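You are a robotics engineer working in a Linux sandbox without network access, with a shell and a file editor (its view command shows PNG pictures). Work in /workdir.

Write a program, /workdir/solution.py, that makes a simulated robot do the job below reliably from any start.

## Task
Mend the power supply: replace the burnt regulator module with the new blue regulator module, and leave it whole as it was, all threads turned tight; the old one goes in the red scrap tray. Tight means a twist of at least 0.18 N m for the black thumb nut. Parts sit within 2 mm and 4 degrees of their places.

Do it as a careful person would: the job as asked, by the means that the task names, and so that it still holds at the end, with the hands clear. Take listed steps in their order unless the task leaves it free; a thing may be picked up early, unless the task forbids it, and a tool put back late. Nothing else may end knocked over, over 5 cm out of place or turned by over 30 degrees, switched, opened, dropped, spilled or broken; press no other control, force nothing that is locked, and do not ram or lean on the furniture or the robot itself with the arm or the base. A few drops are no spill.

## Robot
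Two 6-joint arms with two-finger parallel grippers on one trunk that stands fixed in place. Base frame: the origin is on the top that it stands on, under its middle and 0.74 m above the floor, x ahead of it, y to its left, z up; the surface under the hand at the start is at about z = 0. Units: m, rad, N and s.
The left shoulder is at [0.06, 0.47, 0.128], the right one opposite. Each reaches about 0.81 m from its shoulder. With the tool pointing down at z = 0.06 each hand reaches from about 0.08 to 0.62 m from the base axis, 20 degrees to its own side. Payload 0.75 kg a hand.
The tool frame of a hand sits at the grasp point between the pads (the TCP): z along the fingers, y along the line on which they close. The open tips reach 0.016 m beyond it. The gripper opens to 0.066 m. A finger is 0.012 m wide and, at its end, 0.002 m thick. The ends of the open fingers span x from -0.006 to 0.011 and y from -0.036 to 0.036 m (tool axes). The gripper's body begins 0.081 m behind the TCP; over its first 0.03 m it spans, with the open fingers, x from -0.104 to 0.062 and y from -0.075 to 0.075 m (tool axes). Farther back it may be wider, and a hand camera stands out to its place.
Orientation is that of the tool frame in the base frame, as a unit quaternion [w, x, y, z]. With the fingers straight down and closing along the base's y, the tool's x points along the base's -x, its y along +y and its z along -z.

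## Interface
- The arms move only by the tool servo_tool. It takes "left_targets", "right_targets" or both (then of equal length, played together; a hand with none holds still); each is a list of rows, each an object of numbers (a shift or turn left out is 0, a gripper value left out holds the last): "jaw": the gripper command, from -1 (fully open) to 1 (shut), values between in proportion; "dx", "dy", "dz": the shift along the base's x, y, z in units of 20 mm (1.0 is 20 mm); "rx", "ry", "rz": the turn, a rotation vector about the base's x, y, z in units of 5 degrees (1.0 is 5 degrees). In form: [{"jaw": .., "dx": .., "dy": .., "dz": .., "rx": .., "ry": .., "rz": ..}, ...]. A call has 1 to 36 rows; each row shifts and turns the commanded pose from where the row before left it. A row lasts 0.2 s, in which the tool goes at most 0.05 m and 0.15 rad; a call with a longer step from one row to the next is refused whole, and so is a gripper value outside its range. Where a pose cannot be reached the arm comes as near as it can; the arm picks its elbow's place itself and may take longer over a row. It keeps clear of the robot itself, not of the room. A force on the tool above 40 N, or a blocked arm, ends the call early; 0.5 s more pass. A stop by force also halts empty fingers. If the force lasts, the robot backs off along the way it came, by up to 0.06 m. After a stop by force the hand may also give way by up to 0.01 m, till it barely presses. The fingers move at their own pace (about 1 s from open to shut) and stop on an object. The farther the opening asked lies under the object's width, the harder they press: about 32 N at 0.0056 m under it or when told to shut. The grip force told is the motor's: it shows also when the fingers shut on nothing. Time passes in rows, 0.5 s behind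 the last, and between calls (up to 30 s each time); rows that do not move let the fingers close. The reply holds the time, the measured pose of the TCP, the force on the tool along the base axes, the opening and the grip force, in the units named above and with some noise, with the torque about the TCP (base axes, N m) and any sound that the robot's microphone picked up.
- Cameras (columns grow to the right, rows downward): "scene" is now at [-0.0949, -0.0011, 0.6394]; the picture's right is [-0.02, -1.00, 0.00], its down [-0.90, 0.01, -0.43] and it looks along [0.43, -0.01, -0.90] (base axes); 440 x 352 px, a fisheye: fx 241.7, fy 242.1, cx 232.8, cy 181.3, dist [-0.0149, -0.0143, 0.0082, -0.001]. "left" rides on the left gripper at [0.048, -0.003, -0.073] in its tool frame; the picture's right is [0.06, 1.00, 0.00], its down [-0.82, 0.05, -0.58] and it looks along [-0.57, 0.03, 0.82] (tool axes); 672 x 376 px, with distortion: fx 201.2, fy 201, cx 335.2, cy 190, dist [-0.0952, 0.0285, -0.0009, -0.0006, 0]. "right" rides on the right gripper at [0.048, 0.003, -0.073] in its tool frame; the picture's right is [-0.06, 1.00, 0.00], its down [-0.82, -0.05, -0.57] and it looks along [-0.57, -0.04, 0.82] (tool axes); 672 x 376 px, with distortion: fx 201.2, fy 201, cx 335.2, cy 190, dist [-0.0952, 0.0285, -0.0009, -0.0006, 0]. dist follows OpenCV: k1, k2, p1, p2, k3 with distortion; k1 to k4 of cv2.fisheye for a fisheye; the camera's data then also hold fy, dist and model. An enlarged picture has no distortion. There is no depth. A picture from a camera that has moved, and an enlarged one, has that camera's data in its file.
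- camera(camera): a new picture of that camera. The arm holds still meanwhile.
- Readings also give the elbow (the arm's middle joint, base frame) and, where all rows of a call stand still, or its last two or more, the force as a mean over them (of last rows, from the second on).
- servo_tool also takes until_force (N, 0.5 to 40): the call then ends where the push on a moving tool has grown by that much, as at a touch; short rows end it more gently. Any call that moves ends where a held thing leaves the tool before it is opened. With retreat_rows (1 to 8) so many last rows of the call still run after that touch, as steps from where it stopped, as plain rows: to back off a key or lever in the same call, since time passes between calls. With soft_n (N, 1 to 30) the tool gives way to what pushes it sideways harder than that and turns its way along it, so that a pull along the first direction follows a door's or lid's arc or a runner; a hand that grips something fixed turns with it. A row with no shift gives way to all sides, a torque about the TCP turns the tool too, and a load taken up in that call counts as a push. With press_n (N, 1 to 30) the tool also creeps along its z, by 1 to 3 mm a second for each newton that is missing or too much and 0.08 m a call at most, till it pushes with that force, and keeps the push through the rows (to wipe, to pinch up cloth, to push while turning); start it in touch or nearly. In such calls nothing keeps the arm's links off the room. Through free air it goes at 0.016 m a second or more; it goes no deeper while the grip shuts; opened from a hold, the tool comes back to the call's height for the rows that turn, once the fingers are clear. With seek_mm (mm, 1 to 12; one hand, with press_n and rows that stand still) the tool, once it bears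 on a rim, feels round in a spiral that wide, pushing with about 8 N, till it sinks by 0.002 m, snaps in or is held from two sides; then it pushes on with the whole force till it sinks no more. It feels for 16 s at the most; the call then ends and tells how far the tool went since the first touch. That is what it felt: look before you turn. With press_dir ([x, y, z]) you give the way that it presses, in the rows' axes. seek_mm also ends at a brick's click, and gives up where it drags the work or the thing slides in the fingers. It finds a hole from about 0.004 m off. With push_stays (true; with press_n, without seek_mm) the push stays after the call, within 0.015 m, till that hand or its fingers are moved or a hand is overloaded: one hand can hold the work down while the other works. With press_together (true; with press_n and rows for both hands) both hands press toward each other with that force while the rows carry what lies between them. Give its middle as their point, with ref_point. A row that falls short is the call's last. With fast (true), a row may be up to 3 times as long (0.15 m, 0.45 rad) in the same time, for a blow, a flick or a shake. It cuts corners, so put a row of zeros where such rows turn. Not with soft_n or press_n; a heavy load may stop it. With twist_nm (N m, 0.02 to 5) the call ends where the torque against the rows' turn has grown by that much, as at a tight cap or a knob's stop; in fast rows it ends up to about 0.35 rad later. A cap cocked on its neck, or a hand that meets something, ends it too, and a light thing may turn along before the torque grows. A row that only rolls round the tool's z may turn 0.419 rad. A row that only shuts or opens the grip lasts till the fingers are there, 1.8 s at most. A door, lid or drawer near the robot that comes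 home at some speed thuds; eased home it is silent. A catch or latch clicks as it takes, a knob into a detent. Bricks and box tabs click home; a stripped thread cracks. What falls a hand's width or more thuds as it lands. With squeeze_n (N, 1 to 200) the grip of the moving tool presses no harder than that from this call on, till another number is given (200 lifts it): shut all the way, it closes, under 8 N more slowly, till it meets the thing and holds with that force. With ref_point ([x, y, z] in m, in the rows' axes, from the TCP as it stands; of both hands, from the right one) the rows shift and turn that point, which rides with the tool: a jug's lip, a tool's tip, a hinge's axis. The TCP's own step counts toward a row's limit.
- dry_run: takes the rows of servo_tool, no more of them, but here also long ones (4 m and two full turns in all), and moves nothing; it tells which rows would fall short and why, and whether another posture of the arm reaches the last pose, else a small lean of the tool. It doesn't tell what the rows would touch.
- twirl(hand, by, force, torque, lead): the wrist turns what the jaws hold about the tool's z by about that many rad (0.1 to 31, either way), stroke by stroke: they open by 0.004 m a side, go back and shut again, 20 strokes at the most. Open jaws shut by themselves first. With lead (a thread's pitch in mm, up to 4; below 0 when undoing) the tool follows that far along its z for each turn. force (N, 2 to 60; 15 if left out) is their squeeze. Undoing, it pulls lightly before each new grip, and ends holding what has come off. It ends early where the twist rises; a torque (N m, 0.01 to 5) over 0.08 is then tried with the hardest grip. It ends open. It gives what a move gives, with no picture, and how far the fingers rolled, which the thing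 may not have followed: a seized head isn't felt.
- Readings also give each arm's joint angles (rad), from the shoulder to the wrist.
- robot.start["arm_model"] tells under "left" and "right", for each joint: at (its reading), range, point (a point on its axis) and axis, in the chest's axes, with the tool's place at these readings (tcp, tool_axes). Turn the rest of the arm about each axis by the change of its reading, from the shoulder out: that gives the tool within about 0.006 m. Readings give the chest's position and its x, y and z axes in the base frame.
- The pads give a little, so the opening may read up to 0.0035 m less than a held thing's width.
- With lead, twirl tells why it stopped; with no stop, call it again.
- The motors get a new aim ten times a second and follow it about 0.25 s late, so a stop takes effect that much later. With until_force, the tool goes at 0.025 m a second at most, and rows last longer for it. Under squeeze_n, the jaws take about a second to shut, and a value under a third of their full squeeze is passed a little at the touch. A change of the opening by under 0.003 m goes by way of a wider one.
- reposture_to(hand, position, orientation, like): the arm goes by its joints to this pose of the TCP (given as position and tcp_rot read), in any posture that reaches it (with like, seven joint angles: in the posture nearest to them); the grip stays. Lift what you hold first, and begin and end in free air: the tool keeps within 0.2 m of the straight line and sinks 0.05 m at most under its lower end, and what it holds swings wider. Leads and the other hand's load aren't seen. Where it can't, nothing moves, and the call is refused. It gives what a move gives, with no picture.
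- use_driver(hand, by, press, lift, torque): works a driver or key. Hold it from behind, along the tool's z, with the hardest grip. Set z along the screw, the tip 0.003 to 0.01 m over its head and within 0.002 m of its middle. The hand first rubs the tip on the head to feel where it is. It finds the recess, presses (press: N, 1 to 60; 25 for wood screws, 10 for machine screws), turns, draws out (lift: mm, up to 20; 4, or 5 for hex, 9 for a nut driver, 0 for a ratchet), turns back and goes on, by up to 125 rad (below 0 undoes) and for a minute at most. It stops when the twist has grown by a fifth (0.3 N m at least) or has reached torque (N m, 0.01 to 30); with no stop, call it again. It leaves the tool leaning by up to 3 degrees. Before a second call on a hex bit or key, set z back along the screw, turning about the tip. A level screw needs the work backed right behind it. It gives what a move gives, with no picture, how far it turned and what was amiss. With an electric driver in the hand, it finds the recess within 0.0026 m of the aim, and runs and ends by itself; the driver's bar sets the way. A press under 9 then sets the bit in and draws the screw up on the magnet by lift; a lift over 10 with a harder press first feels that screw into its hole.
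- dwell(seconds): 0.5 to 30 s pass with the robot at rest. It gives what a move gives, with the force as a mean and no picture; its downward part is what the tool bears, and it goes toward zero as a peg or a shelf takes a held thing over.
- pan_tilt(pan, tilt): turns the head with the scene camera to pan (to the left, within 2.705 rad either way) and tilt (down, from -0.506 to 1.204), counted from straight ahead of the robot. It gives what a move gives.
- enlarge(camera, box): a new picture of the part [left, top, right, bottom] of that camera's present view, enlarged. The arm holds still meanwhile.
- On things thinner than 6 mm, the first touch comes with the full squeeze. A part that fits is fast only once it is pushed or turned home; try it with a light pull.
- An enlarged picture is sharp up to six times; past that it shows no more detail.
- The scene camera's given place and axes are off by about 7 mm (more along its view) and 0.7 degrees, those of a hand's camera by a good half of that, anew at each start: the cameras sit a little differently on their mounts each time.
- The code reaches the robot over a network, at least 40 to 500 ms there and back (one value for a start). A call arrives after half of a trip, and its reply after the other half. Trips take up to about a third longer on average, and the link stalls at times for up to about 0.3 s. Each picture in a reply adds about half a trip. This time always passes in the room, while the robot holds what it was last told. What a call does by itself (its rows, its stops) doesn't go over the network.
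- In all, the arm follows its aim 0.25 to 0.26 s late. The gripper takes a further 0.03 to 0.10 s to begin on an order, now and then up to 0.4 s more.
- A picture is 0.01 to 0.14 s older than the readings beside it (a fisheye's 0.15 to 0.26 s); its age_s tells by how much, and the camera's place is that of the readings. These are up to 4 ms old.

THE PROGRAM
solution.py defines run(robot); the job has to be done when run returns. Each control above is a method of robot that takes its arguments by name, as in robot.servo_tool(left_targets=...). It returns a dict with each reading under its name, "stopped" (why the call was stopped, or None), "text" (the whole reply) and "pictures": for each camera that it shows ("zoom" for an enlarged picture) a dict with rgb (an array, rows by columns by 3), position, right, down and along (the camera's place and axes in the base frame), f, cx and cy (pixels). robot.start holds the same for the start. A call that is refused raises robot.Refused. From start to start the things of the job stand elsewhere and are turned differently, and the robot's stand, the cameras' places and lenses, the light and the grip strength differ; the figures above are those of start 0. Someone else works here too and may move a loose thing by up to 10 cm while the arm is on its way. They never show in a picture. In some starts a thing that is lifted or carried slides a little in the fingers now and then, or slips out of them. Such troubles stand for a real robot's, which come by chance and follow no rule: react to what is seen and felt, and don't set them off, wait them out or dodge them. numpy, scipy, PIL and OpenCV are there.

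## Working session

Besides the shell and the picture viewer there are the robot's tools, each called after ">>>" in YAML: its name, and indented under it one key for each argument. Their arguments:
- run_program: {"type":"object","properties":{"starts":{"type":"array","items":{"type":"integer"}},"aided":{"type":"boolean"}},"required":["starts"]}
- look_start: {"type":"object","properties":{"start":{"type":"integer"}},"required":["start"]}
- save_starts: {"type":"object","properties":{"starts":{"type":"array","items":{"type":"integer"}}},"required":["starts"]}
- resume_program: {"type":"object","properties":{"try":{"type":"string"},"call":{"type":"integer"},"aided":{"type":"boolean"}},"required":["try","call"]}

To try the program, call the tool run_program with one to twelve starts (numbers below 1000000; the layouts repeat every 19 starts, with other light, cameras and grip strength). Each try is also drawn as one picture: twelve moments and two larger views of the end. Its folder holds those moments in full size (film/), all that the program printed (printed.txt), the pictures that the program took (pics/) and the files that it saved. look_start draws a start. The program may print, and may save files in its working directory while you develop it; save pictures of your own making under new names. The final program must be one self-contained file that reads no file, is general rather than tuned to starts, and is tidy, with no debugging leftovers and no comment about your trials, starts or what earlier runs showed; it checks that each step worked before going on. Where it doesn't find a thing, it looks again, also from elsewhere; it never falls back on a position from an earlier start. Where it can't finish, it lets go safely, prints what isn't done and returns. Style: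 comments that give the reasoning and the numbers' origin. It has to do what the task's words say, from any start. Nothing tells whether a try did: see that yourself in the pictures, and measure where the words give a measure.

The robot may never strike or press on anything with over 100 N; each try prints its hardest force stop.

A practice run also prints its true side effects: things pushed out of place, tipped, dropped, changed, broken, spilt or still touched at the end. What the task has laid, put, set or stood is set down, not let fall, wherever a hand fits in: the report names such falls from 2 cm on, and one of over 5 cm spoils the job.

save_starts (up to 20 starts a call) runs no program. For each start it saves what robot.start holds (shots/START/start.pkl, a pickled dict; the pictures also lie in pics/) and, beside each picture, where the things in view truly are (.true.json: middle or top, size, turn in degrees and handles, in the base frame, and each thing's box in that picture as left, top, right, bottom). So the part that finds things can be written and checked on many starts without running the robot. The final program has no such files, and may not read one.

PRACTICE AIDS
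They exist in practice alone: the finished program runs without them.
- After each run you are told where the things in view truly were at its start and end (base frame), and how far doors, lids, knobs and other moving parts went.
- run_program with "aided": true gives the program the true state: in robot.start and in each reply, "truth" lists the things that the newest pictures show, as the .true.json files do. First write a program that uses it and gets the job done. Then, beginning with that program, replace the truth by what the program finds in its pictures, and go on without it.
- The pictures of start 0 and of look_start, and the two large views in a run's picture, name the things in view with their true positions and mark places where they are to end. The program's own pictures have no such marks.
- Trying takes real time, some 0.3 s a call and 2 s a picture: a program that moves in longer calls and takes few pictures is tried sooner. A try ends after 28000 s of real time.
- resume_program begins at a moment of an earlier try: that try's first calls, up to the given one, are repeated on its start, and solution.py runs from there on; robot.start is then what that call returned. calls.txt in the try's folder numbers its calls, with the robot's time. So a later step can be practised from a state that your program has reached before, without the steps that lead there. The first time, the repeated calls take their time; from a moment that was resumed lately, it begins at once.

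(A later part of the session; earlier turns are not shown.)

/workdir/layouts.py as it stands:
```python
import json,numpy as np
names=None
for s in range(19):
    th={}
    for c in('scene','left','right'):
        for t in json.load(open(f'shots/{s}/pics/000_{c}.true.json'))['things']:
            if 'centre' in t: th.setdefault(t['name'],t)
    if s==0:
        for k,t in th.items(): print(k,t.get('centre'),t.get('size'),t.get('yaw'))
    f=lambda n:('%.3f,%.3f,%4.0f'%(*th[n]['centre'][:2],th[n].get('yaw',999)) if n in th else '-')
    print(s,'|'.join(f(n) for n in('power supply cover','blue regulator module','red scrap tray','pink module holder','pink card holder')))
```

```bash
cd /workdir && head -340 src/g_job.py
```

```text
# ---------------------------------------------------------------- the job

def grips_round(point, closing, zero, angles, width):
    """Grips along one line, pointing at angles (degrees) round it, with the camera on either side."""
    closing = np.array(closing, float)
    return [Grip(point, side * closing, turn(closing * angle * DEG) @ zero, width) for angle in angles for side in (1, -1)]


ALL_ROUND = np.arange(-180, 180, 7.5)
MODULE_GRIPS = (grips_round((-2, 0, 23), (0, 0, 1), (0, 1, 0), ALL_ROUND, 46)  # from the tab's end to the top
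                + grips_round((0, 10.5, 30.5), (0, 0, 1), (0, -1, 0), np.arange(-55, 56, 5), 31)  # the heat sink alone
                + grips_round((0, 0, 30), (1, 0, 0), (0, 1, 0), ALL_ROUND, 38)  # across the board
                + grips_round((0, 5.1, 36), (0, 1, 0), (0, 0, -1), ALL_ROUND, 20.4))  # from the chip to the fins
# Between the transformer and the stud there is room only for fingers on the chip and the fins.
PULL_GRIPS = grips_round((0, 5.1, 35), (0, 1, 0), (0, 0, -1), (0, -15), 20.4)
# A module that lies on its side can be taken so at a slant, which the socket allows too.
# At 37 degrees the camera clears the mat by about 13 mm.
PLUG_GRIP = Grip((0, 5.1, 37), (0, -1, 0), (np.sin(37 * DEG), 0, -np.cos(37 * DEG)), 20.4)
COVER_GRIPS = grips_round((0, 0, 87), (0, 1, 0), (0, 0, -1), (0, -15, 15, -30, 30), 14.4)
TRANSFORMER_GRIPS = grips_round((-23, 26, 44), (1, 0, 0), (0, 0, -1), (0,), 46.5)
# The nut lies on the tool's axis, the fingertips 4 mm above its underside.
NUT_GRIP = Grip((0, 0, 10.5), (0, 1, 0), (0, 0, -1), 24.4, 25, PAD * (0, 0, 1))
# To take a twist it must lie on the middle of the pads, or they roll off it.
WRENCH_GRIP = Grip((0, 0, 10.5), (0, 1, 0), (0, 0, -1), 24.4)
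PLUG_HAND = hand_points(PLUG_GRIP.opening)
COVER_MARGINS, NUT_MARGINS = (0.022, 0.012), (0.035, 0.022)  # bare mat round a part laid aside: wished for, needed
STROKE = 2.85  # the last joint turns 3.05 rad either way
THREAD = 6 * MM  # how far a nut rises till it is free: about seven strokes
TIGHT = 0.3  # N m: well over the 0.18 asked for, and well under the 0.5 at which the fingers slip


def steep(grips, pose):
    """Those grips that come from at least 33 degrees above the bench, the steepest first."""
    slopes = [(pose @ grip.pose)[2, 2] for grip in grips]
    return [grips[k] for k in np.argsort(np.round(slopes, 2), kind="stable") if slopes[k] < -np.sin(33 * DEG)]


class Job(Worker):

    def __init__(self, robot):
        self.chassis = Thing("the chassis", CHASSIS)
        self.cover = Thing("the cover", COVER, symmetry=2)
        self.tray = Thing("the scrap tray", TRAY, symmetry=2)
        self.new = Thing("the new module", NEW_MODULE, MODULE_DOWNS)
        self.old = Thing("the burnt module", OLD_MODULE, MODULE_DOWNS)
        self.nuts = [Thing("a thumb nut", NUT, symmetry=30) for _ in STUDS]
        super().__init__(robot, [self.chassis, self.cover, self.tray, self.new, self.old, *self.nuts])
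        self.chassis.mount = self.cover.mount = np.eye(4)
        self.old.mount = SEAT
        for nut, stud in zip(self.nuts, STUDS):
            nut.mount = stud @ shift(z=COVER_TOP)
        self.home = self.seen = None  # where the supply is to end, and where it was last seen
        self.berths = []  # the poses on the mat that would do for the cover
        self.strokes = dict.fromkeys(self.nuts, 0)  # how often each nut has been turned back

    @property
    def supply(self):
        """The part by which the supply is recognised."""
        return self.chassis if self.cover.mount is None else self.cover

    def record(self, thing, pose):
        """A jump of the supply is someone else's doing, so it is not to be undone."""
        super().record(thing, pose)
        if thing.mount is not None:
            now = self.chassis.pose
            if self.home is None or norm(gap(self.seen, now)[:2]) > 0.025:
                self.home = now if self.home is None else now @ inverse(self.seen) @ self.home
            self.seen = now

    # ---- getting ready

    def prepare(self):
        """The supply and the new module lie on the left, so the right arm is put aside."""
        right = Arm(self.robot, "right")
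        right.anchor()
        right.follow(right.swing(right.posture(standing(0.28, -0.42, 0, 0.27) @ DOWN)))
        self.arm.anchor()
        supply = self.calibrate()
        self.survey()
        # Till the cover is off, the socket is taken to be at the far end.
        self.cover.front = supply[:3, 3] - self.shoulder
        self.record(self.cover, supply)
        self.locate(self.tray)
        self.locate(self.new)

    def spot_supply(self):
        """The supply's pose as the head sees it, with the hand out of its view."""
        self.swing_to(standing(0.32, 0.4, 0, 0.27) @ DOWN)
        for pan, tilt in ((0.35, 1.1), (0.5, 1.0)):
            self.arm.note(self.robot.pan_tilt(pan=pan, tilt=tilt))
            self.arm.play([STILL] * 2)
            self.head = self.head_view()
            for _, guess in self.cover.guesses(self.head, np.array([0.28, 0.14]), 0.22, 5):
                fit = find_cover(self.head_view(place(guess, rectangle(-0.1, 0.1, -0.08, 0.08, COVER_TOP))), guess)
                if fit:
                    return standing(*fit.pose[:2, 3], heading(fit.pose))
        raise Trouble("the power supply cannot be found")

    def calibrate(self):
        """Find the errors of the arm's readings by looking at the cover's vents from many sides."""
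        arm, supply = self.arm, self.spot_supply()
        arm.sightings, fingers = [], False
        for yaw, roll, lean in ((0, 0, -0.2), (0, 0.4, -0.2), (0, -0.4, -0.2), (0, 0, -0.6), (1.3, 0, -0.1), (-1.3, 0, -0.1),
                                (2.4, 0, -0.4), (0, 0, 0.15)):
            above = standing(*supply[:2, 3], self.outward(supply[:3, 3]), COVER_TOP)
            if not self.swing_to(above @ spin(roll, lean) @ spin(z=yaw) @ DOWN @ shift(0.005, 0, -0.1)):
                continue
            if not fingers:
                fingers = arm.sight_fingers()
                arm.calibrate()
            view = arm.look(place(supply, VENTS[:, :3]), 0.03 if len(arm.sightings) < 3 else 0.01)
            fit = find_cover(view, supply)
            log('cal', fingers, fit and (fit.matched, fit.expected, mmdeg(gap(supply, fit.pose))))  #D
            if fit:
                arm.sight(fit, "supply")
                supply = arm.calibrate()["supply"]
        log('zero', arm.zero / DEG, 'mount', six(inverse(arm.told_mount) @ arm.mount), np.abs(arm.misfit).max())  #D
        if not fingers or len(arm.sightings) < 6 or np.abs(arm.misfit).max() > 7:
            raise Trouble("the hand's camera could not be calibrated")
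        return supply

    # ---- putting the supply where the hand can work on it

    def workable(self, space, pose):
        """Whether the hand can get at both nuts and at the socket of a supply that stands at a pose."""
        tools = [self.upright(place(pose @ stud, (0, 0, 0.13)), roll) for stud in STUDS for roll in (-2.5, -1, 1, 2.5)]
        return (all(self.room_for(space, tool, NUT_GRIP.opening, 0) > 0.02 for tool in tools) and
                all(self.room_for(space, pose @ spin(z=off) @ SEAT @ PLUG_GRIP.pose, PLUG_GRIP.opening) > 0.011
                    for off in (-4 * DEG, 4 * DEG)))

    def can_slide(self, space, end):
        """Whether the supply meets nothing on its way to a pose."""
        rooms = [space.room(place(between(self.chassis.pose, end, part), hull(CHASSIS))).min() for part in np.linspace(0, 1, 9)]
        return min(rooms) >= min(0.012, rooms[0])

    def align_supply(self):
        """Draw the supply nearer or turn it, as little as will do."""
        for _ in range(4):
            self.locate(self.supply)
            space, start = self.space(*self.with_parts(self.chassis)), self.chassis.pose
            if self.workable(space, start):
                if self.cover.mount is not None:
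                    space = self.space(self.new)
                    self.berths = list(self.poses_aside(self.cover, self.handle_grip(), 0.015, space))
                return
            moves = itertools.product(np.arange(0, 0.13, 0.015), (0, -0.8, 0.8), np.arange(-180, 180, 6) * DEG)
            for distance, way, angle in sorted(moves, key=lambda move: move[0] + 0.1 * abs(move[2]) + MM * abs(move[1])):
                step = turn((0, 0, self.outward(start[:3, 3]) + way)) @ (-distance, 0, 0)
                # The supply slides only roughly to its aim, so that lies a little farther on.
                aim = shift(*step + 5 * MM * unit(step)) @ start @ spin(z=angle + 4 * DEG * np.sign(angle))
                if (self.workable(space, shift(*step) @ start @ spin(z=angle)) and self.workable(space, aim)
                        and self.can_slide(space, aim)):
                    self.slide_supply(aim)
                    break
            else:
                break
        raise Trouble("the supply cannot be brought within the hand's reach")

    def slide_supply(self, end):
        """Slide the supply on the mat, by its handle or, when it is open, by its transformer."""
        supply, start = self.supply, self.chassis.pose
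        space = self.space(*self.with_parts(supply))
        grips = COVER_GRIPS[:2] if supply is self.cover else TRANSFORMER_GRIPS
        for part, grip in itertools.product((1, 0.5, 0.25), self.nearest_first(grips, start)):
            poses = [between(start, end, part * k / 4) for k in range(5)]
            if all(self.room_for(space, pose @ grip.pose, grip.opening) > 0.01 for pose in poses):
                break
        else:
            raise Trouble("the supply cannot be taken hold of")
        log('slide', mmdeg(gap(start, end)), part)  #D
        self.reach_for(supply, grip)
        self.grasp(supply, grip)
        lead = np.zeros(6)  # how far the soft arm must be ahead of the supply to move it
        for _ in range(12):
            self.regard()
            left = gap(supply.pose, poses[-1])
            log('sliding', mmdeg(left), mmdeg(lead), self.arm.force, self.arm.opening)  #D
            if norm(left[:2]) < 4 * MM and abs(left[5]) < 3 * DEG:
                break
            step = 0.8 * left / max(1, norm(left[:2]) / 0.015, abs(left[5]) / (12 * DEG))
            tool = self.arm.pose
            aim = shift(*lead[:2] + step[:2], 4 * MM) @ frame(tool[:3, 3], turn((0, 0, step[5])) @ tool[:3, :3])
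            aim[2, 3] = (start @ grip.pose)[2, 3] + 4 * MM  # a light pull upwards eases the friction
            self.move(aim, 0.003, free=False)
            lead = np.clip(gap(self.arm.pose, aim), -0.015, 0.015)
        reached = standing(*supply.pose[:2, 3], heading(supply.pose))
        self.move(reached @ grip.pose, 0.003, free=False)
        self.seen = reached
        self.let_go(reached)

    def restore_supply(self):
        """Put the supply back where it stood, unless it is nearly there."""
        for _ in range(4):
            self.locate(self.cover)
            now = self.chassis.pose
            home = self.home if self.home[:3, 0] @ now[:3, 0] > 0 else self.home @ spin(z=np.pi)
            left = gap(now, home)
            log('from home', mmdeg(left))  #D
            if norm(left[:2]) < 0.02 and abs(left[5]) < 15 * DEG:
                return
            if not self.can_slide(self.space(*self.with_parts(self.cover)), home):
                break
            self.slide_supply(home)
        if norm(left[:2]) > 0.045 or abs(left[5]) > 27 * DEG:
            raise Trouble("the supply does not go back to its place")

    def nearest_first(self, grips, pose):
        """Steep grips first, and of these the one that turns the wrist the least."""
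        out = turn((0, 0, self.outward(pose[:3, 3])))[:, 0]
        return sorted(grips, key=lambda grip: round((pose @ grip.pose)[2, 2], 2) + 0.004 * (pose @ grip.pose)[:3, 0] @ out)

    # ---- the new module: from lying anyhow to lying on its side

    def side_poses(self, space, near, count=30):
        """Poses on its side from which the new module can be taken for plugging in."""
        rest = self.new.rests[MODULE_DOWNS.index(ON_SIDE)]
        pointing = np.arctan2(*(rest @ PLUG_GRIP.pose)[1::-1, 2])
        poses, tried = [], []
        for spot in self.spots(space, 0.05, near):
            if len(poses) < count and all(norm(spot - other) > 0.05 for other in tried):
                tried.append(spot)
                for off in np.array([35, 60, 85, -35, -60, -85]) * DEG:
                    pose = standing(*spot[:2], self.outward(spot) + off - pointing) @ rest
                    if (self.leaves_room(self.new, pose) and all(
                            self.room_for(space, pose @ spin(x=slip) @ PLUG_GRIP.pose, PLUG_GRIP.opening) > 0.01
                            for slip in (-4 * DEG, 4 * DEG))):
                        poses.append(pose)
        return poses

    def transfer(self, space, grips, start, ends):
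        """A grip and one of some poses such that the hand has room at both ends, or None."""
        rooms = {grip: self.room_for(space, start @ grip.pose, grip.opening) for grip in steep(grips, start)
                 if any(steep([grip], end) for end in ends[:1])}
        for need, end in itertools.product((0.011, 0.007), ends):
            for grip in sorted(rooms, key=lambda grip: max((start @ grip.pose)[2, 2], (end @ grip.pose)[2, 2])):
                if rooms[grip] > need and self.room_for(space, end @ grip.pose, grip.opening) > need:
                    return grip, end
        return None

    def turn_new_module(self):
        """Lay the new module on its side; where it lies cramped, it is first moved into the open."""
        module = self.new
        if self.held:
            self.lay_aside()
        for _ in range(5):
            self.locate(module)
            space = self.space(module)
            if module.lies(ON_SIDE) and self.best_grip(module, [PLUG_GRIP], space=space):
                return
            sides = self.side_poses(space, module.pose[:3, 3])
            move = self.transfer(space, MODULE_GRIPS, module.pose, sides)
            spots = self.spots(space, 0.07, module.pose[:3, 3])[:40:8]
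            for spot, rest, yaw in itertools.product(spots, module.rests[:2], np.arange(8) * np.pi / 4):
                if move:
                    break
                stage = standing(*spot[:2], self.outward(spot) + yaw) @ rest
                if self.transfer(space, MODULE_GRIPS, stage, sides[:10]):
                    move = self.transfer(space, MODULE_GRIPS, module.pose, [stage])
            if not move:
                raise Trouble("there is no room to turn the new module")
            log('move', MODULE_GRIPS.index(move[0]), move[0].width, (module.pose @ move[0].pose)[:3, 2], (move[1] @ move[0].pose)[:3, 2], move[1][:3, 3])  #D
            self.take(module, move[0])
            self.set_down(move[1])
        raise Trouble("the new module does not stay on its side")

    # ---- laying parts aside

    def hinders_plugging(self, thing, pose, module, margin):
        """Whether a part at a pose is in the way of the slanted hand that holds the new module at a pose."""
        tool = inverse(pose) @ module @ PLUG_GRIP.pose
        return near_box(thing.solid, np.vstack([place(tool @ shift(z=-back), PLUG_HAND) for back in (0, BACK)]), margin)

    def leaves_room(self, thing, pose, margin=0.025):
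        """Whether a part at a pose leaves room for plugging the new module in and for laying the cover aside."""
        if self.new.mount is not None:
            return True
        loose = {part: part.pose for part in (self.new, *self.nuts) if part.mount is None and part.pose is not None}
        loose[thing] = pose

        def harmless(part, pose):
            modules = [self.chassis.pose @ SEAT] + [loose[other] for other in loose if other is self.new is not part]
            return not any(self.hinders_plugging(part, pose, module, margin) for module in modules)

        def vacant(berth):
            return not any(near_box(COVER, place(inverse(berth) @ at, part.solid.corners), 0.02) for part, at in loose.items())

        return harmless(thing, pose) and (thing is self.cover or self.cover.mount is None or not self.berths or
                                          any(vacant(berth) and harmless(self.cover, berth) for berth in self.berths))

    def lies_aside(self, thing):
        """Whether a part lies upright on the mat and out of the way, as it may not after a fall."""
        return (abs(thing.pose[2, 3] - thing.rests[0][2, 3]) < 4 * MM and thing.pose[2, 2] > np.cos(4 * DEG)
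                and self.leaves_room(thing, thing.pose, 0.012))

    def poses_aside(self, thing, grip, margin, space):
        """Upright poses on the mat for a part, with a margin (m) of bare mat round it, the best first."""
        points = hull(thing.solid)
        for spot in self.spots(space, points[:, 1].max() + margin, thing.pose[:3, 3]):
            for yaw in np.array([0, 30, -30, 60, -60, 90, -90]) * DEG:
                pose = standing(*spot[:2], heading(thing.pose) + yaw) @ thing.rests[0]
                if (space.room(place(pose, points)).min() > margin and place(pose, points)[:, 1].max() < HAND_LIMIT - 0.01
                        and self.room_for(space, pose @ grip.pose, grip.opening) > 0.0075):
                    yield pose

    def spot_aside(self, thing, grip, margins):
        space = self.space(thing)
        for margin in margins:
            for pose in self.poses_aside(thing, grip, margin, space):
                if self.leaves_room(thing, pose):
                    return pose
        self.berths = []  # the next try need not keep them free
        raise Trouble(f"there is no room to lay {thing.name} aside")

    def resting_pose(self, floors):
        """The best way to put the held module down on one of some floors: as low as the hand's slant allows."""
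        module, space, found = self.held, self.space(), []
        along, closing = (inverse(self.in_hand)[:3, k] for k in (2, 1))
        for floor, lean, yaw in itertools.product(floors, (0, 25, -25, 45, -45), np.arange(8) * np.pi / 4):
            pose = floor @ spin(z=yaw) @ module.resting(turn(closing * lean * DEG) @ along)
            tool = self.tool_for(pose)
            room = self.room_for(space, tool, self.grip.opening)
            if room > 0.004:
                strain = norm(self.arm.posture(tool) - self.arm.posture(self.middle))
                height = place(pose, module.solid.middle)[2] + 0.1 * abs(lean) * MM * (abs(along[2]) < 0.9)
                found.append((min(room, 0.011) - 0.0005 * strain - 0.5 * height + 0.00005 * abs(lean), pose))
        if not found:
            raise Trouble(f"there is no room to put {module.name} down")
        return max(found, key=lambda pair: pair[0])[1]

    def lay_aside(self):
        """Set what the hand holds down on the mat."""
        thing = self.held
        self.regard()
        if thing is self.cover:
            pose = self.spot_aside(thing, self.grip, COVER_MARGINS)
        elif thing in self.nuts:
            pose = self.spun(self.spot_aside(thing, NUT_GRIP, NUT_MARGINS), 0)
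        else:
```

```bash
cd /workdir && tail -n +341 src/g_job.py; cat src/x_dbg.py src/x_run.py
```

```text
            pose = self.resting_pose([frame(spot) for spot in self.spots(self.space(), 0.06, thing.pose[:3, 3])[:20:5]])
        self.set_down(pose)

    # ---- opening the supply

    def spun(self, pose, roll):
        """A nut's pose, taken to be turned so that gripping it puts the last joint at an angle."""
        return standing(*pose[:2, 3], heading(self.upright(pose[:3, 3], roll) @ inverse(NUT_GRIP.pose)), pose[2, 3])

    def reach_for_nut(self, nut, roll, grip):
        self.locate(self.cover)
        nut.mount = inverse(self.cover.pose) @ self.spun(nut.pose, roll)
        self.record(self.cover, self.cover.pose)
        self.reach_for(nut, grip, self.cover)

    def regrip_nut(self, nut, roll, grip=NUT_GRIP):
        """Open the fingers round a nut on its stud, roll them to an angle and centre them on it anew.

        Returns how high the nut stands over the cover.
        """
        arm, self.held = self.arm, None
        arm.jaws(grip.opening - 3 * MM)
        if not arm.anchored:
            arm.anchor()
        arm.roll_to(roll)
        view = self.look_at(nut, nut.pose, 8 * MM)
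        leeway = (0.01, 0.01, 0.005, 0.005, 0.005, 0.001)
        fit = self.measure(nut, view, nut.pose, leeway) or best_of(
            self.measure(nut, view, shift(x, y) @ nut.pose, leeway) for x, y in itertools.product((-5 * MM, 0, 5 * MM), repeat=2))
        if not fit:
            raise Trouble("a thumb nut is not where it was")
        nut.pose, nut.mount[2, 3] = self.spun(fit.pose, roll), (inverse(self.cover.pose) @ fit.pose)[2, 3]
        log('nut', nut.mount[2, 3] / MM - 73, mmdeg(gap(nut.pose @ grip.pose, arm.pose)))  #D
        # The soft arm wanders by 2 mm as it rolls, which does no harm.
        if norm(gap(nut.pose @ grip.pose, arm.pose)[:3]) > 2.5 * MM:
            arm.trim(nut.pose @ grip.pose, (0, 0, 0), 1.5 * MM, 1)
            log('    trimmed', mmdeg(gap(nut.pose @ grip.pose, arm.pose)))  #D
        return nut.mount[2, 3] - COVER_TOP

    def comes_off(self):
        """Pull the held nut up gently, and tell whether it is free of its thread."""
        arm, start = self.arm, self.arm.pose
        for _ in range(16):
            self.check(arm.steer(start, STEP))
            log('pull', mmdeg(gap(start, arm.pose)), arm.force, arm.load)  #D
            if arm.load < -6.5:  # at about 8 N the supply's end would come along
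                break
            if gap(start, arm.pose)[2] > 0.012:
                return True
        self.move(start, 0.003, free=False)
        return False

    def undo_nut(self, nut):
        arm = self.arm
        if nut.mount is not None:
            self.reach_for_nut(nut, 1.0, WRENCH_GRIP)
            self.grasp(nut, WRENCH_GRIP)
            self.check(arm.roll_to(0.2, 0.1))
            for _ in range(14):
                rise = self.regrip_nut(nut, STROKE)
                self.grasp(nut, NUT_GRIP)
                self.check(arm.roll_to(-STROKE))
                self.strokes[nut] += 1
                # A nut that is free must not be turned on or let go: it would topple off the stud.
                if (self.strokes[nut] >= 7 or rise > THREAD - 2 * MM) and self.comes_off():
                    break
            else:
                raise Trouble("a thumb nut does not come off its stud")
            self.lift(0.015)
        if self.held:
            self.lay_aside()
        self.locate(nut)

    def handle_grip(self):
        cover = self.cover
        grip = self.best_grip(cover, self.nearest_first(COVER_GRIPS, cover.pose), space=self.space(*self.with_parts(cover)))
        if not grip:
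            raise Trouble("the cover's handle is out of reach")
        return grip

    def lift_cover(self):
        cover, chassis = self.cover, self.chassis
        for _ in range(3):
            if self.held:
                self.lay_aside()
            self.locate(cover)
            if cover.mount is None and self.lies_aside(cover):
                break
            grip = self.handle_grip()
            self.spot_aside(cover, grip, COVER_MARGINS)
            self.take(cover, grip, 0.03)
            self.move(shift(z=0.07) @ self.arm.pose)
        else:
            raise Trouble("the cover does not come to lie aside")
        # The cover looks alike from both ends; only the open chassis tells which end has the socket.
        front = chassis.front
        self.locate(chassis)
        if chassis.front @ front < 0:
            cover.pose, cover.front = cover.pose @ spin(z=np.pi), -cover.front

    # ---- changing the modules

    def scrap_old_module(self):
        old, arm = self.old, self.arm
        if not self.held:
            self.locate(self.tray)
            if old.mount is not None:
                self.locate(self.chassis)
                grip = self.best_grip(old, self.nearest_first(PULL_GRIPS, old.pose), space=self.space(old, self.chassis))
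            elif self.scrapped():
                return
            else:
                self.locate(old)
                grip = self.best_grip(old, steep(MODULE_GRIPS, old.pose))
            if not grip:
                raise Trouble("the burnt module is out of reach")
            self.reach_for(old, grip, self.chassis if old.mount is not None else old)
            self.grasp(old, grip)
            start = arm.pose
            self.move(shift(z=0.03) @ start, 0.002, free=False)  # the socket lets go at about 8 N
            if gap(start, arm.pose)[2] < 0.015:
                raise Trouble("the burnt module sticks in its socket")
            self.lift(0.02)
        else:
            self.locate(self.tray)
        self.regard()
        pose = self.resting_pose([self.tray.pose @ shift(z=TRAY_FLOOR)])
        self.travel(shift(z=0.04) @ self.tool_for(pose))
        before = self.tray.pose
        self.confirm(self.tray, 0.01)
        self.set_down(self.tray.pose @ inverse(before) @ pose)
        old.pose = None  # it settles as it likes
        if not self.scrapped():
            raise Trouble("the burnt module does not lie in the tray")

    def scrapped(self):
        """Whether something as dark and as large as the burnt module lies within the red tray."""
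        self.locate(self.tray)
        view = self.look_at(self.tray, self.tray.pose)
        flat = tone(view.flatten(self.tray.pose @ shift(z=0.02), (0.045, 0.037), MM))
        redness = flat[..., 0] - flat[..., 1]
        other = cv2.morphologyEx((redness < 0.4 * np.percentile(redness, 75)).astype(np.uint8), cv2.MORPH_OPEN, np.ones((7, 7), np.uint8))
        log('in tray', other.sum(), np.percentile(redness, [5, 25, 75]), [a.mean() - c for a, c in zip(np.nonzero(other), (37, 45))])  #D
        return 400 < other.sum() < 3000  # square millimetres; the module's faces have 700 to 1750

    def plug_new_module(self):
        new, arm, chassis = self.new, self.arm, self.chassis
        if self.held:
            self.locate(chassis)
        elif new.mount is not None:
            self.locate(chassis)
            self.reach_for(new, PLUG_GRIP, chassis)
            self.grasp(new, PLUG_GRIP)
            self.lift(0.03)
        else:
            self.align_supply()
            self.turn_new_module()
            self.take(new, PLUG_GRIP)
        self.regard()
        for height in (0.035, 0.015):
            (self.travel if height > 0.02 else self.move)(self.tool_for(chassis.pose @ shift(z=height) @ SEAT))
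            self.regard()
            self.confirm(chassis, margin=0)

        def push(goal):
            """The socket's rim stands 7 mm above the seat. Its contacts yield at 12 N and then snap."""
            if self.lower(goal, 15) < 5 * MM and not arm.snapped:
                self.lower(goal, 24)
            return arm.snapped

        self.insert(chassis.pose @ SEAT, 7 * MM, push)
        self.move(shift(z=-3 * MM) @ arm.pose, 0.003, free=False)  # ease the push before the fingers open
        new.mount = SEAT
        self.let_go(chassis.pose @ SEAT)
        self.confirm(chassis, 0.01, 0)
        view = self.look_at(new, new.pose)
        fit = best_of(self.measure(new, view, shift(z=up) @ new.pose, (3 * MM, 3 * MM, 5 * MM, DEG, DEG, DEG)) for up in (0, 5 * MM))
        log('seated', fit and six(inverse(new.pose) @ fit.pose))  #D
        if not fit or gap(new.pose, fit.pose)[2] > 2.5 * MM:
            raise Trouble("the new module is not home in its socket")

    # ---- closing the supply

    def put_cover_on(self):
        cover, chassis = self.cover, self.chassis
        if cover.mount is None:
            if not self.held:
                self.locate(chassis)
                self.locate(cover)
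                space = self.space(cover, *self.with_parts(chassis))
                grip = self.best_grip(cover, [
                    grip for grip in self.nearest_first(COVER_GRIPS, chassis.pose)
                    if min(self.room_for(space, shift(z=up) @ chassis.pose @ grip.pose, grip.opening, 0) for up in (0, 0.09)) > 0.01
                ], space=space)
                if not grip:
                    raise Trouble("the cover's handle is out of reach")
                self.take(cover, grip, 0.04)
            self.regard()
            # The cover hides what lies below it. A look from beside errs by 3 mm, but tells whether the chassis is still there.
            before = chassis.pose
            self.locate(chassis)
            if norm(gap(before, chassis.pose)[:3]) > 7 * MM:
                self.lay_aside()
                raise Trouble("the chassis is not where it was")
            self.record(chassis, before)
            self.travel(shift(z=0.09) @ self.tool_for(chassis.pose))
            self.regard()
            # On the studs' tips it would stand 14 mm high, on one of them 7 mm.
            self.insert(chassis.pose, 0.0135, lambda goal: self.lower(goal) < 3.5 * MM)
            cover.mount = np.eye(4)
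            self.let_go(chassis.pose)
        self.locate(cover)
        log('cover on', six(cover.pose))  #D
        if abs(cover.pose[2, 3]) > 3.5 * MM or cover.pose[2, 2] < np.cos(2.5 * DEG):
            cover.mount = None
            raise Trouble("the cover does not sit on the chassis")

    def start_nut(self, nut, stud):
        """Put a nut over its stud and give it a first turn."""
        cover = self.cover
        if self.held:
            self.locate(cover)
        else:
            self.locate(nut)
            space = self.space(nut)
            nut.pose = max((self.spun(nut.pose, roll) for roll in (0, -0.8, 0.8, -1.6, 1.6)),
                           key=lambda pose: min(self.room_for(space, pose @ NUT_GRIP.pose, NUT_GRIP.opening), 0.0085))
            self.take(nut, NUT_GRIP)
        self.regard()

        def seat():
            return self.spun(cover.pose @ stud @ shift(z=COVER_TOP + THREAD - MM), 0.15 - STROKE)

        self.travel(shift(z=0.025) @ self.tool_for(seat()))
        self.confirm(cover)
        # On the stud's tip it would stand 5 mm higher.
        self.insert(seat(), 6 * MM, lambda goal: self.lower(goal) < 3 * MM)
        nut.pose = seat()
        nut.mount = inverse(cover.pose) @ nut.pose
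        self.arm.roll_to(STROKE, 0.16, twist_nm=0.1)

    def fasten_nut(self, nut, stud):
        if nut.mount is None:
            self.start_nut(nut, stud)
        else:
            self.reach_for_nut(nut, 0, NUT_GRIP)
        for _ in range(14):
            rise = self.regrip_nut(nut, -STROKE)
            self.grasp(nut, NUT_GRIP)
            # A stop by twist swings the wrist back a little, so it only tells that the nut is down.
            if self.arm.roll_to(STROKE, 0.16, twist_nm=0.1) and rise < THREAD / 2 and self.tighten(nut):
                self.locate(self.cover)
                return
        self.let_go(nut.pose)
        self.undo_nut(nut)
        raise Trouble("a thumb nut does not run down its stud")

    def tighten(self, nut):
        """Turn a nut in small steps till the twist, less the wrist's own friction, is enough."""
        arm = self.arm

        def step():
            arm.play(arm.roll_rows(0.05) + [STILL] * 2)
            log('twist', arm.twist, arm.opening)  #D
            return arm.twist

        self.regrip_nut(nut, -0.8, WRENCH_GRIP)
        friction = np.median([step() for _ in range(5)])
        self.grasp(nut, WRENCH_GRIP)
        # The twist grows by 0.04 N m a step, so two readings in a row rule out noise.
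        twists = [step()]
        while len(twists) < 30:
            twists.append(step())
            if np.mean(twists[-2:]) - friction > TIGHT - 0.02:
                print(f"a thumb nut is tightened to {twists[-1] - friction:.2f} N m")
                self.held = None
                arm.jaws(WRENCH_GRIP.opening)
                self.move(shift(z=BACK) @ arm.pose, 0.006)
                return True
        return False

    # ---- the order of work, and what to do when a step fails

    def steps(self):
        (far, near), (far_stud, near_stud) = self.nuts, STUDS
        return [("get ready", self.prepare),
                ("bring the supply within reach", self.align_supply),
                ("turn the new module on its side", self.turn_new_module),
                ("undo the first nut", lambda: self.undo_nut(far)),
                ("undo the second nut", lambda: self.undo_nut(near)),
                ("lift the cover off", self.lift_cover),
                ("put the burnt module in the scrap tray", self.scrap_old_module),
                ("plug the new module in", self.plug_new_module),
                ("put the cover on", self.put_cover_on),
                ("fasten the first nut", lambda: self.fasten_nut(far, far_stud)),
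                ("fasten the second nut", lambda: self.fasten_nut(near, near_stud)),
                ("put the supply back in its place", self.restore_supply),
                ("take the hand clear", lambda: self.travel(self.middle))]

    def recover(self, keep_hold):
        """Get the hand free after a trouble. A loose part may stay in it for another try."""
        arm, thing = self.arm, self.held
        if not arm.anchored:
            arm.anchor()
        if thing and thing.mount is not None:
            pose = frame(self.chassis.pose[:3, 3], turn((0, 0, heading(self.chassis.pose)))) @ thing.mount
            self.move(shift(z=min(0, self.tool_for(pose)[2, 3] - arm.pose[2, 3])) @ arm.pose, 0.003, free=False)
            self.let_go(pose)
        elif thing and not keep_hold:
            self.lay_aside()

    def perform(self, step):
        """Do a step, trying it up to six times; returns whether it was done."""
        for attempt in range(7):
            try:
                if attempt:
                    self.recover(keep_hold=attempt % 2 == 1)
                if attempt < 6:
                    step()
                    return True
            except (Trouble, self.robot.Refused) as trouble:
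                print(f"trouble: {trouble}")
                log('TROUBLE', trouble, traceback.format_exc().count('File'), [l.strip()[-30:] for l in traceback.format_exc().split('\n') if 'File' in l][1:])  #D
                if not isinstance(trouble, Trouble):
                    self.arm.forget_command()
        return False


def run(robot):
    job = Job(robot)
    steps = job.steps()
    for done, (_, step) in enumerate(steps):
        if not job.perform(step):
            job.perform(steps[-1][1])
            print("Not done: " + "; ".join(name for name, _ in steps[done:-1]))
            return
    print("The power supply is mended.")

import pickle, os, time
from PIL import Image
np.set_printoptions(precision=2, suppress=True, linewidth=170)
def truth(r,name): return [t for t in r['truth'] if t['name']==name and 'centre' in t]
def save(name,obj): pickle.dump(obj,open(name,'wb'))
def load(name): return pickle.load(open(name,'rb'))
def six(T): return np.r_[T[:3,3]/MM,turn_vector(T)/DEG]
def mmdeg(g): return np.r_[g[:3]/MM,g[3:]/DEG]
def said(r): return [l for l in r['text'].split('\n') if not l.startswith(('left_','right_','chest','head','t:','left joints','right joints'))]
def show(a,tag='',goal=None):
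    print(tag,'t',a.reply['t'],'p',a.pose[:3,3]/MM,'' if goal is None else 'err %s'%mmdeg(gap(goal,a.pose)),'F',a.force,'M',a.torque,'w',a.opening,a.grip_force,a.reply['stopped'] or '',said(a.reply) or '')
def draw(view,T,E,scale=1,col=(0,255,0),im=None):
    if im is None: im=cv2.resize(view.rgb,None,fx=scale,fy=scale,interpolation=cv2.INTER_CUBIC)
    for u in view.project(place(T,E[:,:3])):
        if np.abs(u).max()<5000: cv2.circle(im,tuple(int(round(x)) for x in ((u+.5)*scale-.5)*16),12,col,-1,cv2.LINE_AA,4)
    return im
def keep(a,name,**extra):
    save(name,dict(arm={k:v for k,v in a.__dict__.items() if k not in('robot','chain','reply')},chain=a.chain.__dict__,**extra))
def restore(robot,name,side='left'):
    d=load(name); a=Arm.__new__(Arm); a.__dict__.update(d['arm']); a.robot=robot
    a.chain=Chain.__new__(Chain); a.chain.__dict__.update(d['chain'])
    if robot: 
        a.reply=robot.start
        if side+'_position' in robot.start: a.note(robot.start)
    return a,d
def vd(v): return dict(v.__dict__)
def dv(d):
    v=View.__new__(View); v.__dict__.update(d); return v

# ---- debugging harness
KLOG=[]; ROBOT=None; COUNT=[0]; TRUTH={}; NAMES={'the chassis':'power supply chassis','the cover':'power supply cover','the scrap tray':'red scrap tray','the new module':'blue regulator module','the burnt module':'burnt regulator module','a thumb nut':'black thumb nut'}
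class Spy:
    def __init__(s,r,n=0): s.r=r; s.start=r.start; s.Refused=r.Refused; s.n=n; s.t=0
    def __getattr__(s,k):
        f=getattr(s.r,k)
        def g(**kw):
            out=f(**kw); s.n+=1; s.t=out.get('t',s.t)
            if out.get('truth'): TRUTH['now']=out['truth']
            h=[l for l in said(out) if l.startswith('heard')]
            if h or out.get('stopped'): log('!!',k,h,out.get('stopped'))
            return out
        return g
def log(*a):
    print('[%d]'%(ROBOT.n if ROBOT else 0),*[round(float(x),4) if isinstance(x,(float,np.floating)) else x for x in a],file=LOG,flush=True)
def dump(name,**kw): save('%s%d.pkl'%(name,ROBOT.n),kw)
def sketch(view,thing,pose,others,E=None):
    if not ROBOT: return
    im=draw(view,pose,thing.solid.edges(view,pose,others) if E is None else E,col=(255,0,0)); k=0
    while os.path.exists('f%04d_%d.jpg'%(ROBOT.n,k)): k+=1
    Image.fromarray(im).save('f%04d_%d.jpg'%(ROBOT.n,k),quality=88)
    if not k: save('v%04d.pkl'%ROBOT.n,dict(view=vd(view),name=thing.name,pose=pose,others=[p for _,p in others]))
def check(job,thing):
    c=place(thing.pose,thing.solid.middle); T=[t for t in TRUTH.get('now',[]) if t['name']==NAMES[thing.name] and 'centre' in t]
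    if T: t=min(T,key=lambda t:norm(c-t['centre'])); log('   truth',thing.name,c/MM,'off',(c-t['centre'])/MM,'yaw',round(t['yaw'],1))
def pack(job):
    ix=lambda t:None if t is None else job.things.index(t)
    d={k:v for k,v in job.__dict__.items() if k not in('robot','arm','things','chassis','cover','tray','new','old','nuts','bench','head','views','held','grip','strokes')}
    return dict(d=d,things=[{k:v for k,v in t.__dict__.items() if k in('pose','mount','front')} for t in job.things],heights=job.bench and job.bench.heights,head=job.head and vd(job.head),views=[vd(v) for v in job.views],held=ix(job.held),grip=job.grip and job.grip.__dict__,n=ROBOT.n,
      arm={k:v for k,v in job.arm.__dict__.items() if k not in('robot','chain','reply')},start=job.start0)
def unpack(robot,f):
    p=load(f); live=robot.start; robot.start=p['start']; job=Job(robot); job.__dict__.update(p['d']); job.arm.__dict__.update(p['arm'])
    for t,x in zip(job.things,p['things']): t.__dict__.update(x)
    if p['heights'] is not None: job.bench=Bench.__new__(Bench); job.bench.heights=p['heights']
    job.head=p['head'] and dv(p['head']); job.views=[dv(v) for v in p['views']]; job.held=None if p['held'] is None else job.things[p['held']]
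    if p['grip']: job.grip=Grip.__new__(Grip); job.grip.__dict__.update(p['grip'])
    robot.n=p['n']
    if 'left_position' in live: job.arm.note(live)
    return job
import sys, traceback
LOG=sys.stdout
def run(robot):
    global ROBOT,LOG
    LOG=open('log.txt','w'); ROBOT=robot=Spy(robot); first=0
    if 'left' in robot.start['pictures'] and 'right' in robot.start['pictures'] and robot.start.get('t',1)==0: job=Job(robot); job.start0={k:v for k,v in robot.start.items() if k!='truth'}
    else: job=unpack(robot,RESUME); first=int(RESUME[-6:-4])
    for k,(name,step) in list(enumerate(job.steps()))[first:LAST]:
        save('klog.pkl',KLOG); save('state%02d.pkl'%k,pack(job)); log('=====',k,name,robot.t,'cpu',time.process_time())
        try:
            if not job.perform(step): raise Trouble('gave up')
        except Exception as e:
            log(traceback.format_exc()); print('FAILED',k,name,robot.n,repr(e)); return
    save('state%02d.pkl'%(k+1),pack(job)); log('===== end',robot.t,'cpu',time.process_time())
PERFORM=lambda job,step: step()
```

```bash
cd /workdir && cat dev.py R.py && python3 layouts.py | cut -c1-200 && ./S 049 130
```

```text
import glob
for f in sorted(glob.glob('/workdir/src/[a-w]_*.py'))+['/workdir/src/x_dbg.py','/workdir/src/x_run.py']: exec(compile(open(f).read(),f,'exec'))
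def grid(ims,out='m',cols=3,scale=1):
    h=max(i.shape[0] for i in ims);w=max(i.shape[1] for i in ims);rows=(len(ims)+cols-1)//cols
    W=np.zeros((h*rows,w*cols,3),np.uint8)
    for j,i in enumerate(ims):
        if i.ndim==2: i=np.dstack([i]*3)
        W[j//cols*h:j//cols*h+i.shape[0],j%cols*w:j%cols*w+i.shape[1]]=i
    if scale!=1: W=cv2.resize(W,None,fx=scale,fy=scale,interpolation=cv2.INTER_AREA if scale<1 else cv2.INTER_CUBIC)
    Image.fromarray(W).save('/workdir/v/'+out+'.png')
def gam(im,g=.55): return (255*(im/255.)**g).astype(np.uint8)
def tri(V,pts,F=np.eye(4),cols=3,w=672,h=378):
    "triangulate montage pixel coordinates; result in frame F (mm) and ray misses"
    A=np.zeros((3,3));b=np.zeros(3);R=[]
    for x,y in pts:
        v=V[int(y//h)*cols+int(x//w)]; r=unit(v.pose[:3,:3]@np.r_[(np.array([x%w,y%h])-v.centre)/v.f,1]); P=np.eye(3)-np.outer(r,r); A+=P;b+=P@v.eye;R.append((P,v.eye))
    p=np.linalg.solve(A,b); return place(inverse(F),p)/MM, round(max(norm(P@(p-e)) for P,e in R)/MM,2)
def dimfit(make,dims,views,pose,fixed=(),reaches=(2,1.5,1,.6,.4,.4),nuis=(.3*MM,.1*DEG)):
    "fit a Solid's dimensions (dict, mm), its pose and small per-view corrections"
    names=[k for k in dims if k not in fixed]; n=len(names); P=[np.eye(4)]*len(views); X=np.zeros((len(views),6)); d0=dict(dims)
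    for reach in reaches:
        S=make(**dims); G=[(make(**{**dims,k:dims[k]+1e-3}).samples[:,:3]-S.samples[:,:3])/1e-3 for k in names]
        idx={tuple(np.round(s,9)):i for i,s in enumerate(S.samples)}
        N=n+6+6*len(views); H=np.zeros((N,N)); b=np.zeros(N); tot=m=0
        for j,v in enumerate(views):
            T=pose@nudge(X[j]); E=S.edges(v,T)
            if not len(E): continue
            I=[idx[tuple(np.round(e[:6],9))] for e in E]
            span=max(2.5,reach*MM*v.f/norm(T[:3,3]-v.eye)); im=cv2.GaussianBlur(tone(v.rgb),(0,0),max(.7,span/10))
            px,ac,wh,st=find_steps(v,im,moved(T,E),span); w=st/(1+(wh/(span/2))**2)**2; k=np.arange(len(E)),w.argmax(1); miss,w=wh[k],w[k]
            loc=(place(T,E[:,:3])-v.eye)@v.pose[:3,:3]; sl=v.f/loc[:,2:]*np.c_[ac,-(ac*loc[:,:2]).sum(1)/loc[:,2]]@v.pose[:3,:3].T@T[:3,:3]
            J=np.zeros((len(E),N)); J[:,:n]=np.array([(sl*g[I]).sum(1) for g in G]).T; J6=np.c_[sl,np.cross(E[:,:3],sl)]; J[:,n:n+6]=J6; J[:,n+6+6*j:n+12+6*j]=J6
            H+=J.T@(J*w[:,None]); b+=J.T@(w*miss); tot+=len(E); m+=((abs(miss)<1.5)&(w>.1)).sum()
        pr=np.r_[np.full(n,1/2**2),[1/.005**2]*3,[1/.05**2]*3,np.tile([1/nuis[0]**2]*3+[1/nuis[1]**2]*3,len(views))]*4
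        b[n+6:]-=pr[n+6:]*X.ravel(); x=np.linalg.solve(H+np.diag(pr),b)
        dims={**dims,**{k:dims[k]+x[i] for i,k in enumerate(names)}}; pose=pose@nudge(x[n:n+6]); X+=x[n+6:].reshape(-1,6)
    sd=np.sqrt(np.diag(np.linalg.inv(H+np.diag(pr))))
    print(m,tot,six(pose)); print(', '.join('%s=%.1f%s'%(k,dims[k],'?' if sd[i]>.3 else '') for i,k in enumerate(names)))
    return dims,pose,[pose@nudge(x) for x in X]
def colours(S,views,poses):
    out={}
    for v,T in zip(views,poses):
        u=np.mgrid[4:668:5,4:374:5].reshape(2,-1).T; r=unit(np.c_[(u-v.centre)/v.f,np.ones(len(u))]@v.pose[:3,:3].T); d,c=S.cast(T,v.eye,r)
        ok=~behind_fingers(v,v.eye+r*.2)
        for k,p in zip(np.round(c[ok]).astype(int),v.rgb[u[ok,1],u[ok,0]]): out.setdefault(tuple(map(int,k)),[]).append(p)
    for k,p in sorted(out.items(),key=lambda a:-len(a[1]))[:26]: print(k,len(p),np.median(p,0))
class Fake:
    start={}; n=0
def job_at(f):
    import glob
    return unpack(Fake(),glob.glob(f)[0])
def mapimg(job,extra=(),scale=4):
    h=np.clip(job.bench.heights/.12,0,1); im=np.dstack([(255*(1-h)).astype(np.uint8)]*3); im=cv2.resize(im,None,fx=scale,fy=scale,interpolation=0)
    px=lambda P:(((P-Bench.CORNER)[:,1::-1]/Bench.CELL+.5)*scale).astype(np.int32)
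    for t in job.things:
        if t.pose is not None: cv2.polylines(im,[cv2.convexHull(px(place(t.pose,t.solid.corners)))],True,(255,0,0))
    for P,c in extra:
        for u in px(P): cv2.circle(im,tuple(map(int,u)),1,c,-1)
    return im[::-1,::-1].copy()
def view_from(job,png,opening):
    import json,glob
    png=glob.glob(png)[0]; d=json.load(open(png[:-3]+'json')); d['rgb']=np.array(Image.open(png).convert('RGB')); a=job.arm
    tool=camera_pose(d)@inverse(a.told_mount); z=a.zero; a.zero=z*0; q=a.posture(tool,-1); a.zero=z; T=a.chain.pose(q+z)
    return View(d,T@a.mount,T,q,opening)
class Ed:
    def __init__(s,f): s.p='/workdir/src/'+f+'.py'; s.s=open(s.p).read()
    def __call__(s,a,b):
        assert a and s.s.count(a)==1,(s.s.count(a),a)
        s.s=s.s.replace(a,b); open(s.p,'w').write(s.s)
    def span(s,a,b,new):
        "replace from a up to (not including) b"
        assert s.s.count(a)==1,(s.s.count(a),a); i=s.s.index(a); j=s.s.index(b,i+1) if b else len(s.s)
        s.s=s.s[:i]+new+s.s[j:]; open(s.p,'w').write(s.s)
power supply chassis [0.314, 0.06, 0.042] [0.156, 0.106, 0.084] -56.0
power supply cover [0.314, 0.06, 0.053] [0.156, 0.106, 0.089] -56.0
blue regulator module [0.395, 0.209, 0.01] [0.038, 0.02, 0.046] -114.0
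black thumb nut [0.282, 0.109, 0.079] [0.025, 0.025, 0.013] -56.0
serial card [0.298, -0.127, 0.044] [0.1, 0.012, 0.076] -90.0
video card [0.266, -0.127, 0.044] [0.1, 0.012, 0.076] -90.0
processor card [0.33, -0.127, 0.044] [0.1, 0.012, 0.076] -90.0
memory card [0.234, -0.127, 0.044] [0.1, 0.012, 0.076] -90.0
sound card [0.362, -0.127, 0.044] [0.1, 0.012, 0.076] -90.0
program card [0.394, -0.127, 0.044] [0.1, 0.012, 0.076] -90.0
pink card holder [0.315, -0.127, 0.018] [0.116, 0.188, 0.036] -90.0
spacer sleeve [0.452, -0.077, 0.046] [0.014, 0.014, 0.081] 90.0
red scrap tray [0.43, 0.325, 0.014] [0.1, 0.084, 0.028] 133.0
0 0.314,0.060, -56|0.395,0.209,-114|0.430,0.325, 133|-|0.315,-0.127, -90
1 0.377,0.088, -28|0.220,0.002,-169|-|0.285,0.265, -90|0.315,-0.127, -90
2 0.298,0.164,-100|0.184,0.231,  20|0.279,0.355,-103|0.185,0.365, -90|-
3 0.254,0.080, -64|0.407,0.017,  -5|-|-|0.315,-0.127, -90
4 0.262,0.079, -67|0.398,0.037,-116|-|0.285,0.265, -90|0.315,-0.127, -90
5 0.395,0.104, -59|0.309,0.339,  57|0.191,0.153,  38|-|0.315,-0.127, -90
6 0.261,0.032, -92|0.270,0.183, 144|-|-|0.315,-0.127, -90
7 0.206,0.076, -94|0.244,0.376, 157|0.389,0.232,-170|0.235,0.265, -90|-
8 0.324,0.060, -80|0.199,0.243,-176|0.400,0.259, -52|0.285,0.265, -90|-
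9 0.273,0.078,-121|0.288,0.362, 128|0.398,0.317,-102|0.285,0.265, -90|-
10 0.202,0.102, -54|0.409,0.232,   0|0.417,0.105, 102|0.408,0.287,-105|-
11 0.409,0.056, -95|0.308,0.191, -17|-|-|0.315,-0.127, -90
12 0.315,0.053,-137|0.143,0.302,-143|-|-|0.315,-0.127, -90
13 0.327,0.061, -88|0.150,0.204,-133|0.412,0.215, -83|-|0.315,-0.127, -90
14 0.246,0.155, -84|0.397,0.144, 145|0.352,0.368, -51|0.235,0.365, -90|-
15 0.290,0.037, -88|0.437,0.025,  91|0.419,0.230,  96|0.285,0.266, -90|0.315,-0.127, -90
16 0.211,0.090,-105|0.363,0.157,-150|0.381,0.288, -77|0.235,0.265, -90|-
17 0.268,0.110,-122|0.430,0.114, 127|0.376,0.328, -75|0.285,0.265, -90|-
18 0.299,0.044,-108|0.206,0.316,  18|0.403,0.241, 104|-|0.315,-0.127, -90
## 049_start0
[377] !! servo_tool [heard: pop] None
[455] !! servo_tool [heard: snap] None
[591] !! servo_tool [] stopped in row 32 (left hand): the torque grew by the amount asked; the commanded pose is now the measured 
[695] !! servo_tool [] stopped in row 31 (left hand): the torque grew by the amount asked; the commanded pose is now the measured 
[723] ===== end 1235.8 cpu 46.5612
## 049_start3
[454] TROUBLE the burnt module sticks in its socket 2 [line 1883, in scrap_old_module]
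[475] !! servo_tool [heard: pop] None
[544] !! servo_tool [heard: snap] None
[618] TROUBLE the cover is not where it was 5 [, line 2056, in <lambda>, .py, line 2005, in fasten_nut, n.py, line 1996, in start_
[626] TROUBLE the cover is not where it was 5 [, line 2056, in <lambda>, .py, line 2005, in fasten_nut, n.py, line 1996, in start_
[668] TROUBLE the cover is not where it was 5 [, line 2056, in <lambda>, .py, line 2005, in fasten_nut, n.py, line 1996, in start_
[676] TROUBLE the cover is not where it was 5 [, line 2056, in <lambda>, .py, line 2005, in fasten_nut, n.py, line 1996, in start_
[714] TROUBLE the cover is not where it was 5 [, line 2056, in <lambda>, .py, line 2005, in fasten_nut, n.py, line 1996, in start_
[722] TROUBLE the cover is not where it was 5 [, line 2056, in <lambda>, .py, line 2005, in fasten_nut, n.py, line 1996, in start_
## 049_start4
[454] !! servo_tool [heard: pop] None
[528] !! servo_tool [heard: snap] None
[600] TROUBLE the cover is not where it was 5 [, line 2056, in <lambda>, .py, line 2005, in fasten_nut, n.py, line 1996, in start_
[608] TROUBLE the cover is not where it was 5 [, line 2056, in <lambda>, .py, line 2005, in fasten_nut, n.py, line 1996, in start_
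[647] TROUBLE the cover is not where it was 5 [, line 2056, in <lambda>, .py, line 2005, in fasten_nut, n.py, line 1996, in start_
[655] TROUBLE the cover is not where it was 5 [, line 2056, in <lambda>, .py, line 2005, in fasten_nut, n.py, line 1996, in start_
[696] TROUBLE the cover is not where it was 5 [, line 2056, in <lambda>, .py, line 2005, in fasten_nut, n.py, line 1996, in start_
[704] TROUBLE the cover is not where it was 5 [, line 2056, in <lambda>, .py, line 2005, in fasten_nut, n.py, line 1996, in start_
## 049_start5
[82] TROUBLE there is no room to turn the new module 2 [ line 1683, in turn_new_module]
[85] TROUBLE there is no room to turn the new module 2 [ line 1683, in turn_new_module]
[88] TROUBLE there is no room to turn the new module 2 [ line 1683, in turn_new_module]
[91] TROUBLE there is no room to turn the new module 2 [ line 1683, in turn_new_module]
[94] TROUBLE there is no room to turn the new module 2 [ line 1683, in turn_new_module]
[97] TROUBLE there is no room to turn the new module 2 [ line 1683, in turn_new_module]
## 049_start6
[209] TROUBLE no clear way for the hand 6 [, line 2050, in <lambda>, , line 1832, in undo_nut, n.py, line 1763, in lay_aside, , li
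[211] TROUBLE no clear way for the hand 6 [, line 2050, in <lambda>, , line 1832, in undo_nut, n.py, line 1763, in lay_aside, , li
[213] TROUBLE no clear way for the hand 5 [i, line 2071, in recover, n.py, line 1763, in lay_aside, , line 1370, in set_down, ti, 
[215] TROUBLE no clear way for the hand 6 [, line 2050, in <lambda>, , line 1832, in undo_nut, n.py, line 1763, in lay_aside, , li
[217] TROUBLE no clear way for the hand 5 [i, line 2071, in recover, n.py, line 1763, in lay_aside, , line 1370, in set_down, ti, 
[219] TROUBLE no clear way for the hand 6 [, line 2050, in <lambda>, , line 1832, in undo_nut, n.py, line 1763, in lay_aside, , li
[221] TROUBLE no clear way for the hand 5 [i, line 2071, in recover, n.py, line 1763, in lay_aside, , line 1370, in set_down, ti, 
## 049_start7
[79] TROUBLE there is no room to turn the new module 2 [ line 1683, in turn_new_module]
[82] TROUBLE there is no room to turn the new module 2 [ line 1683, in turn_new_module]
[85] TROUBLE there is no room to turn the new module 2 [ line 1683, in turn_new_module]
[88] TROUBLE there is no room to turn the new module 2 [ line 1683, in turn_new_module]
[91] TROUBLE there is no room to turn the new module 2 [ line 1683, in turn_new_module]
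[94] TROUBLE there is no room to turn the new module 2 [ line 1683, in turn_new_module]
```

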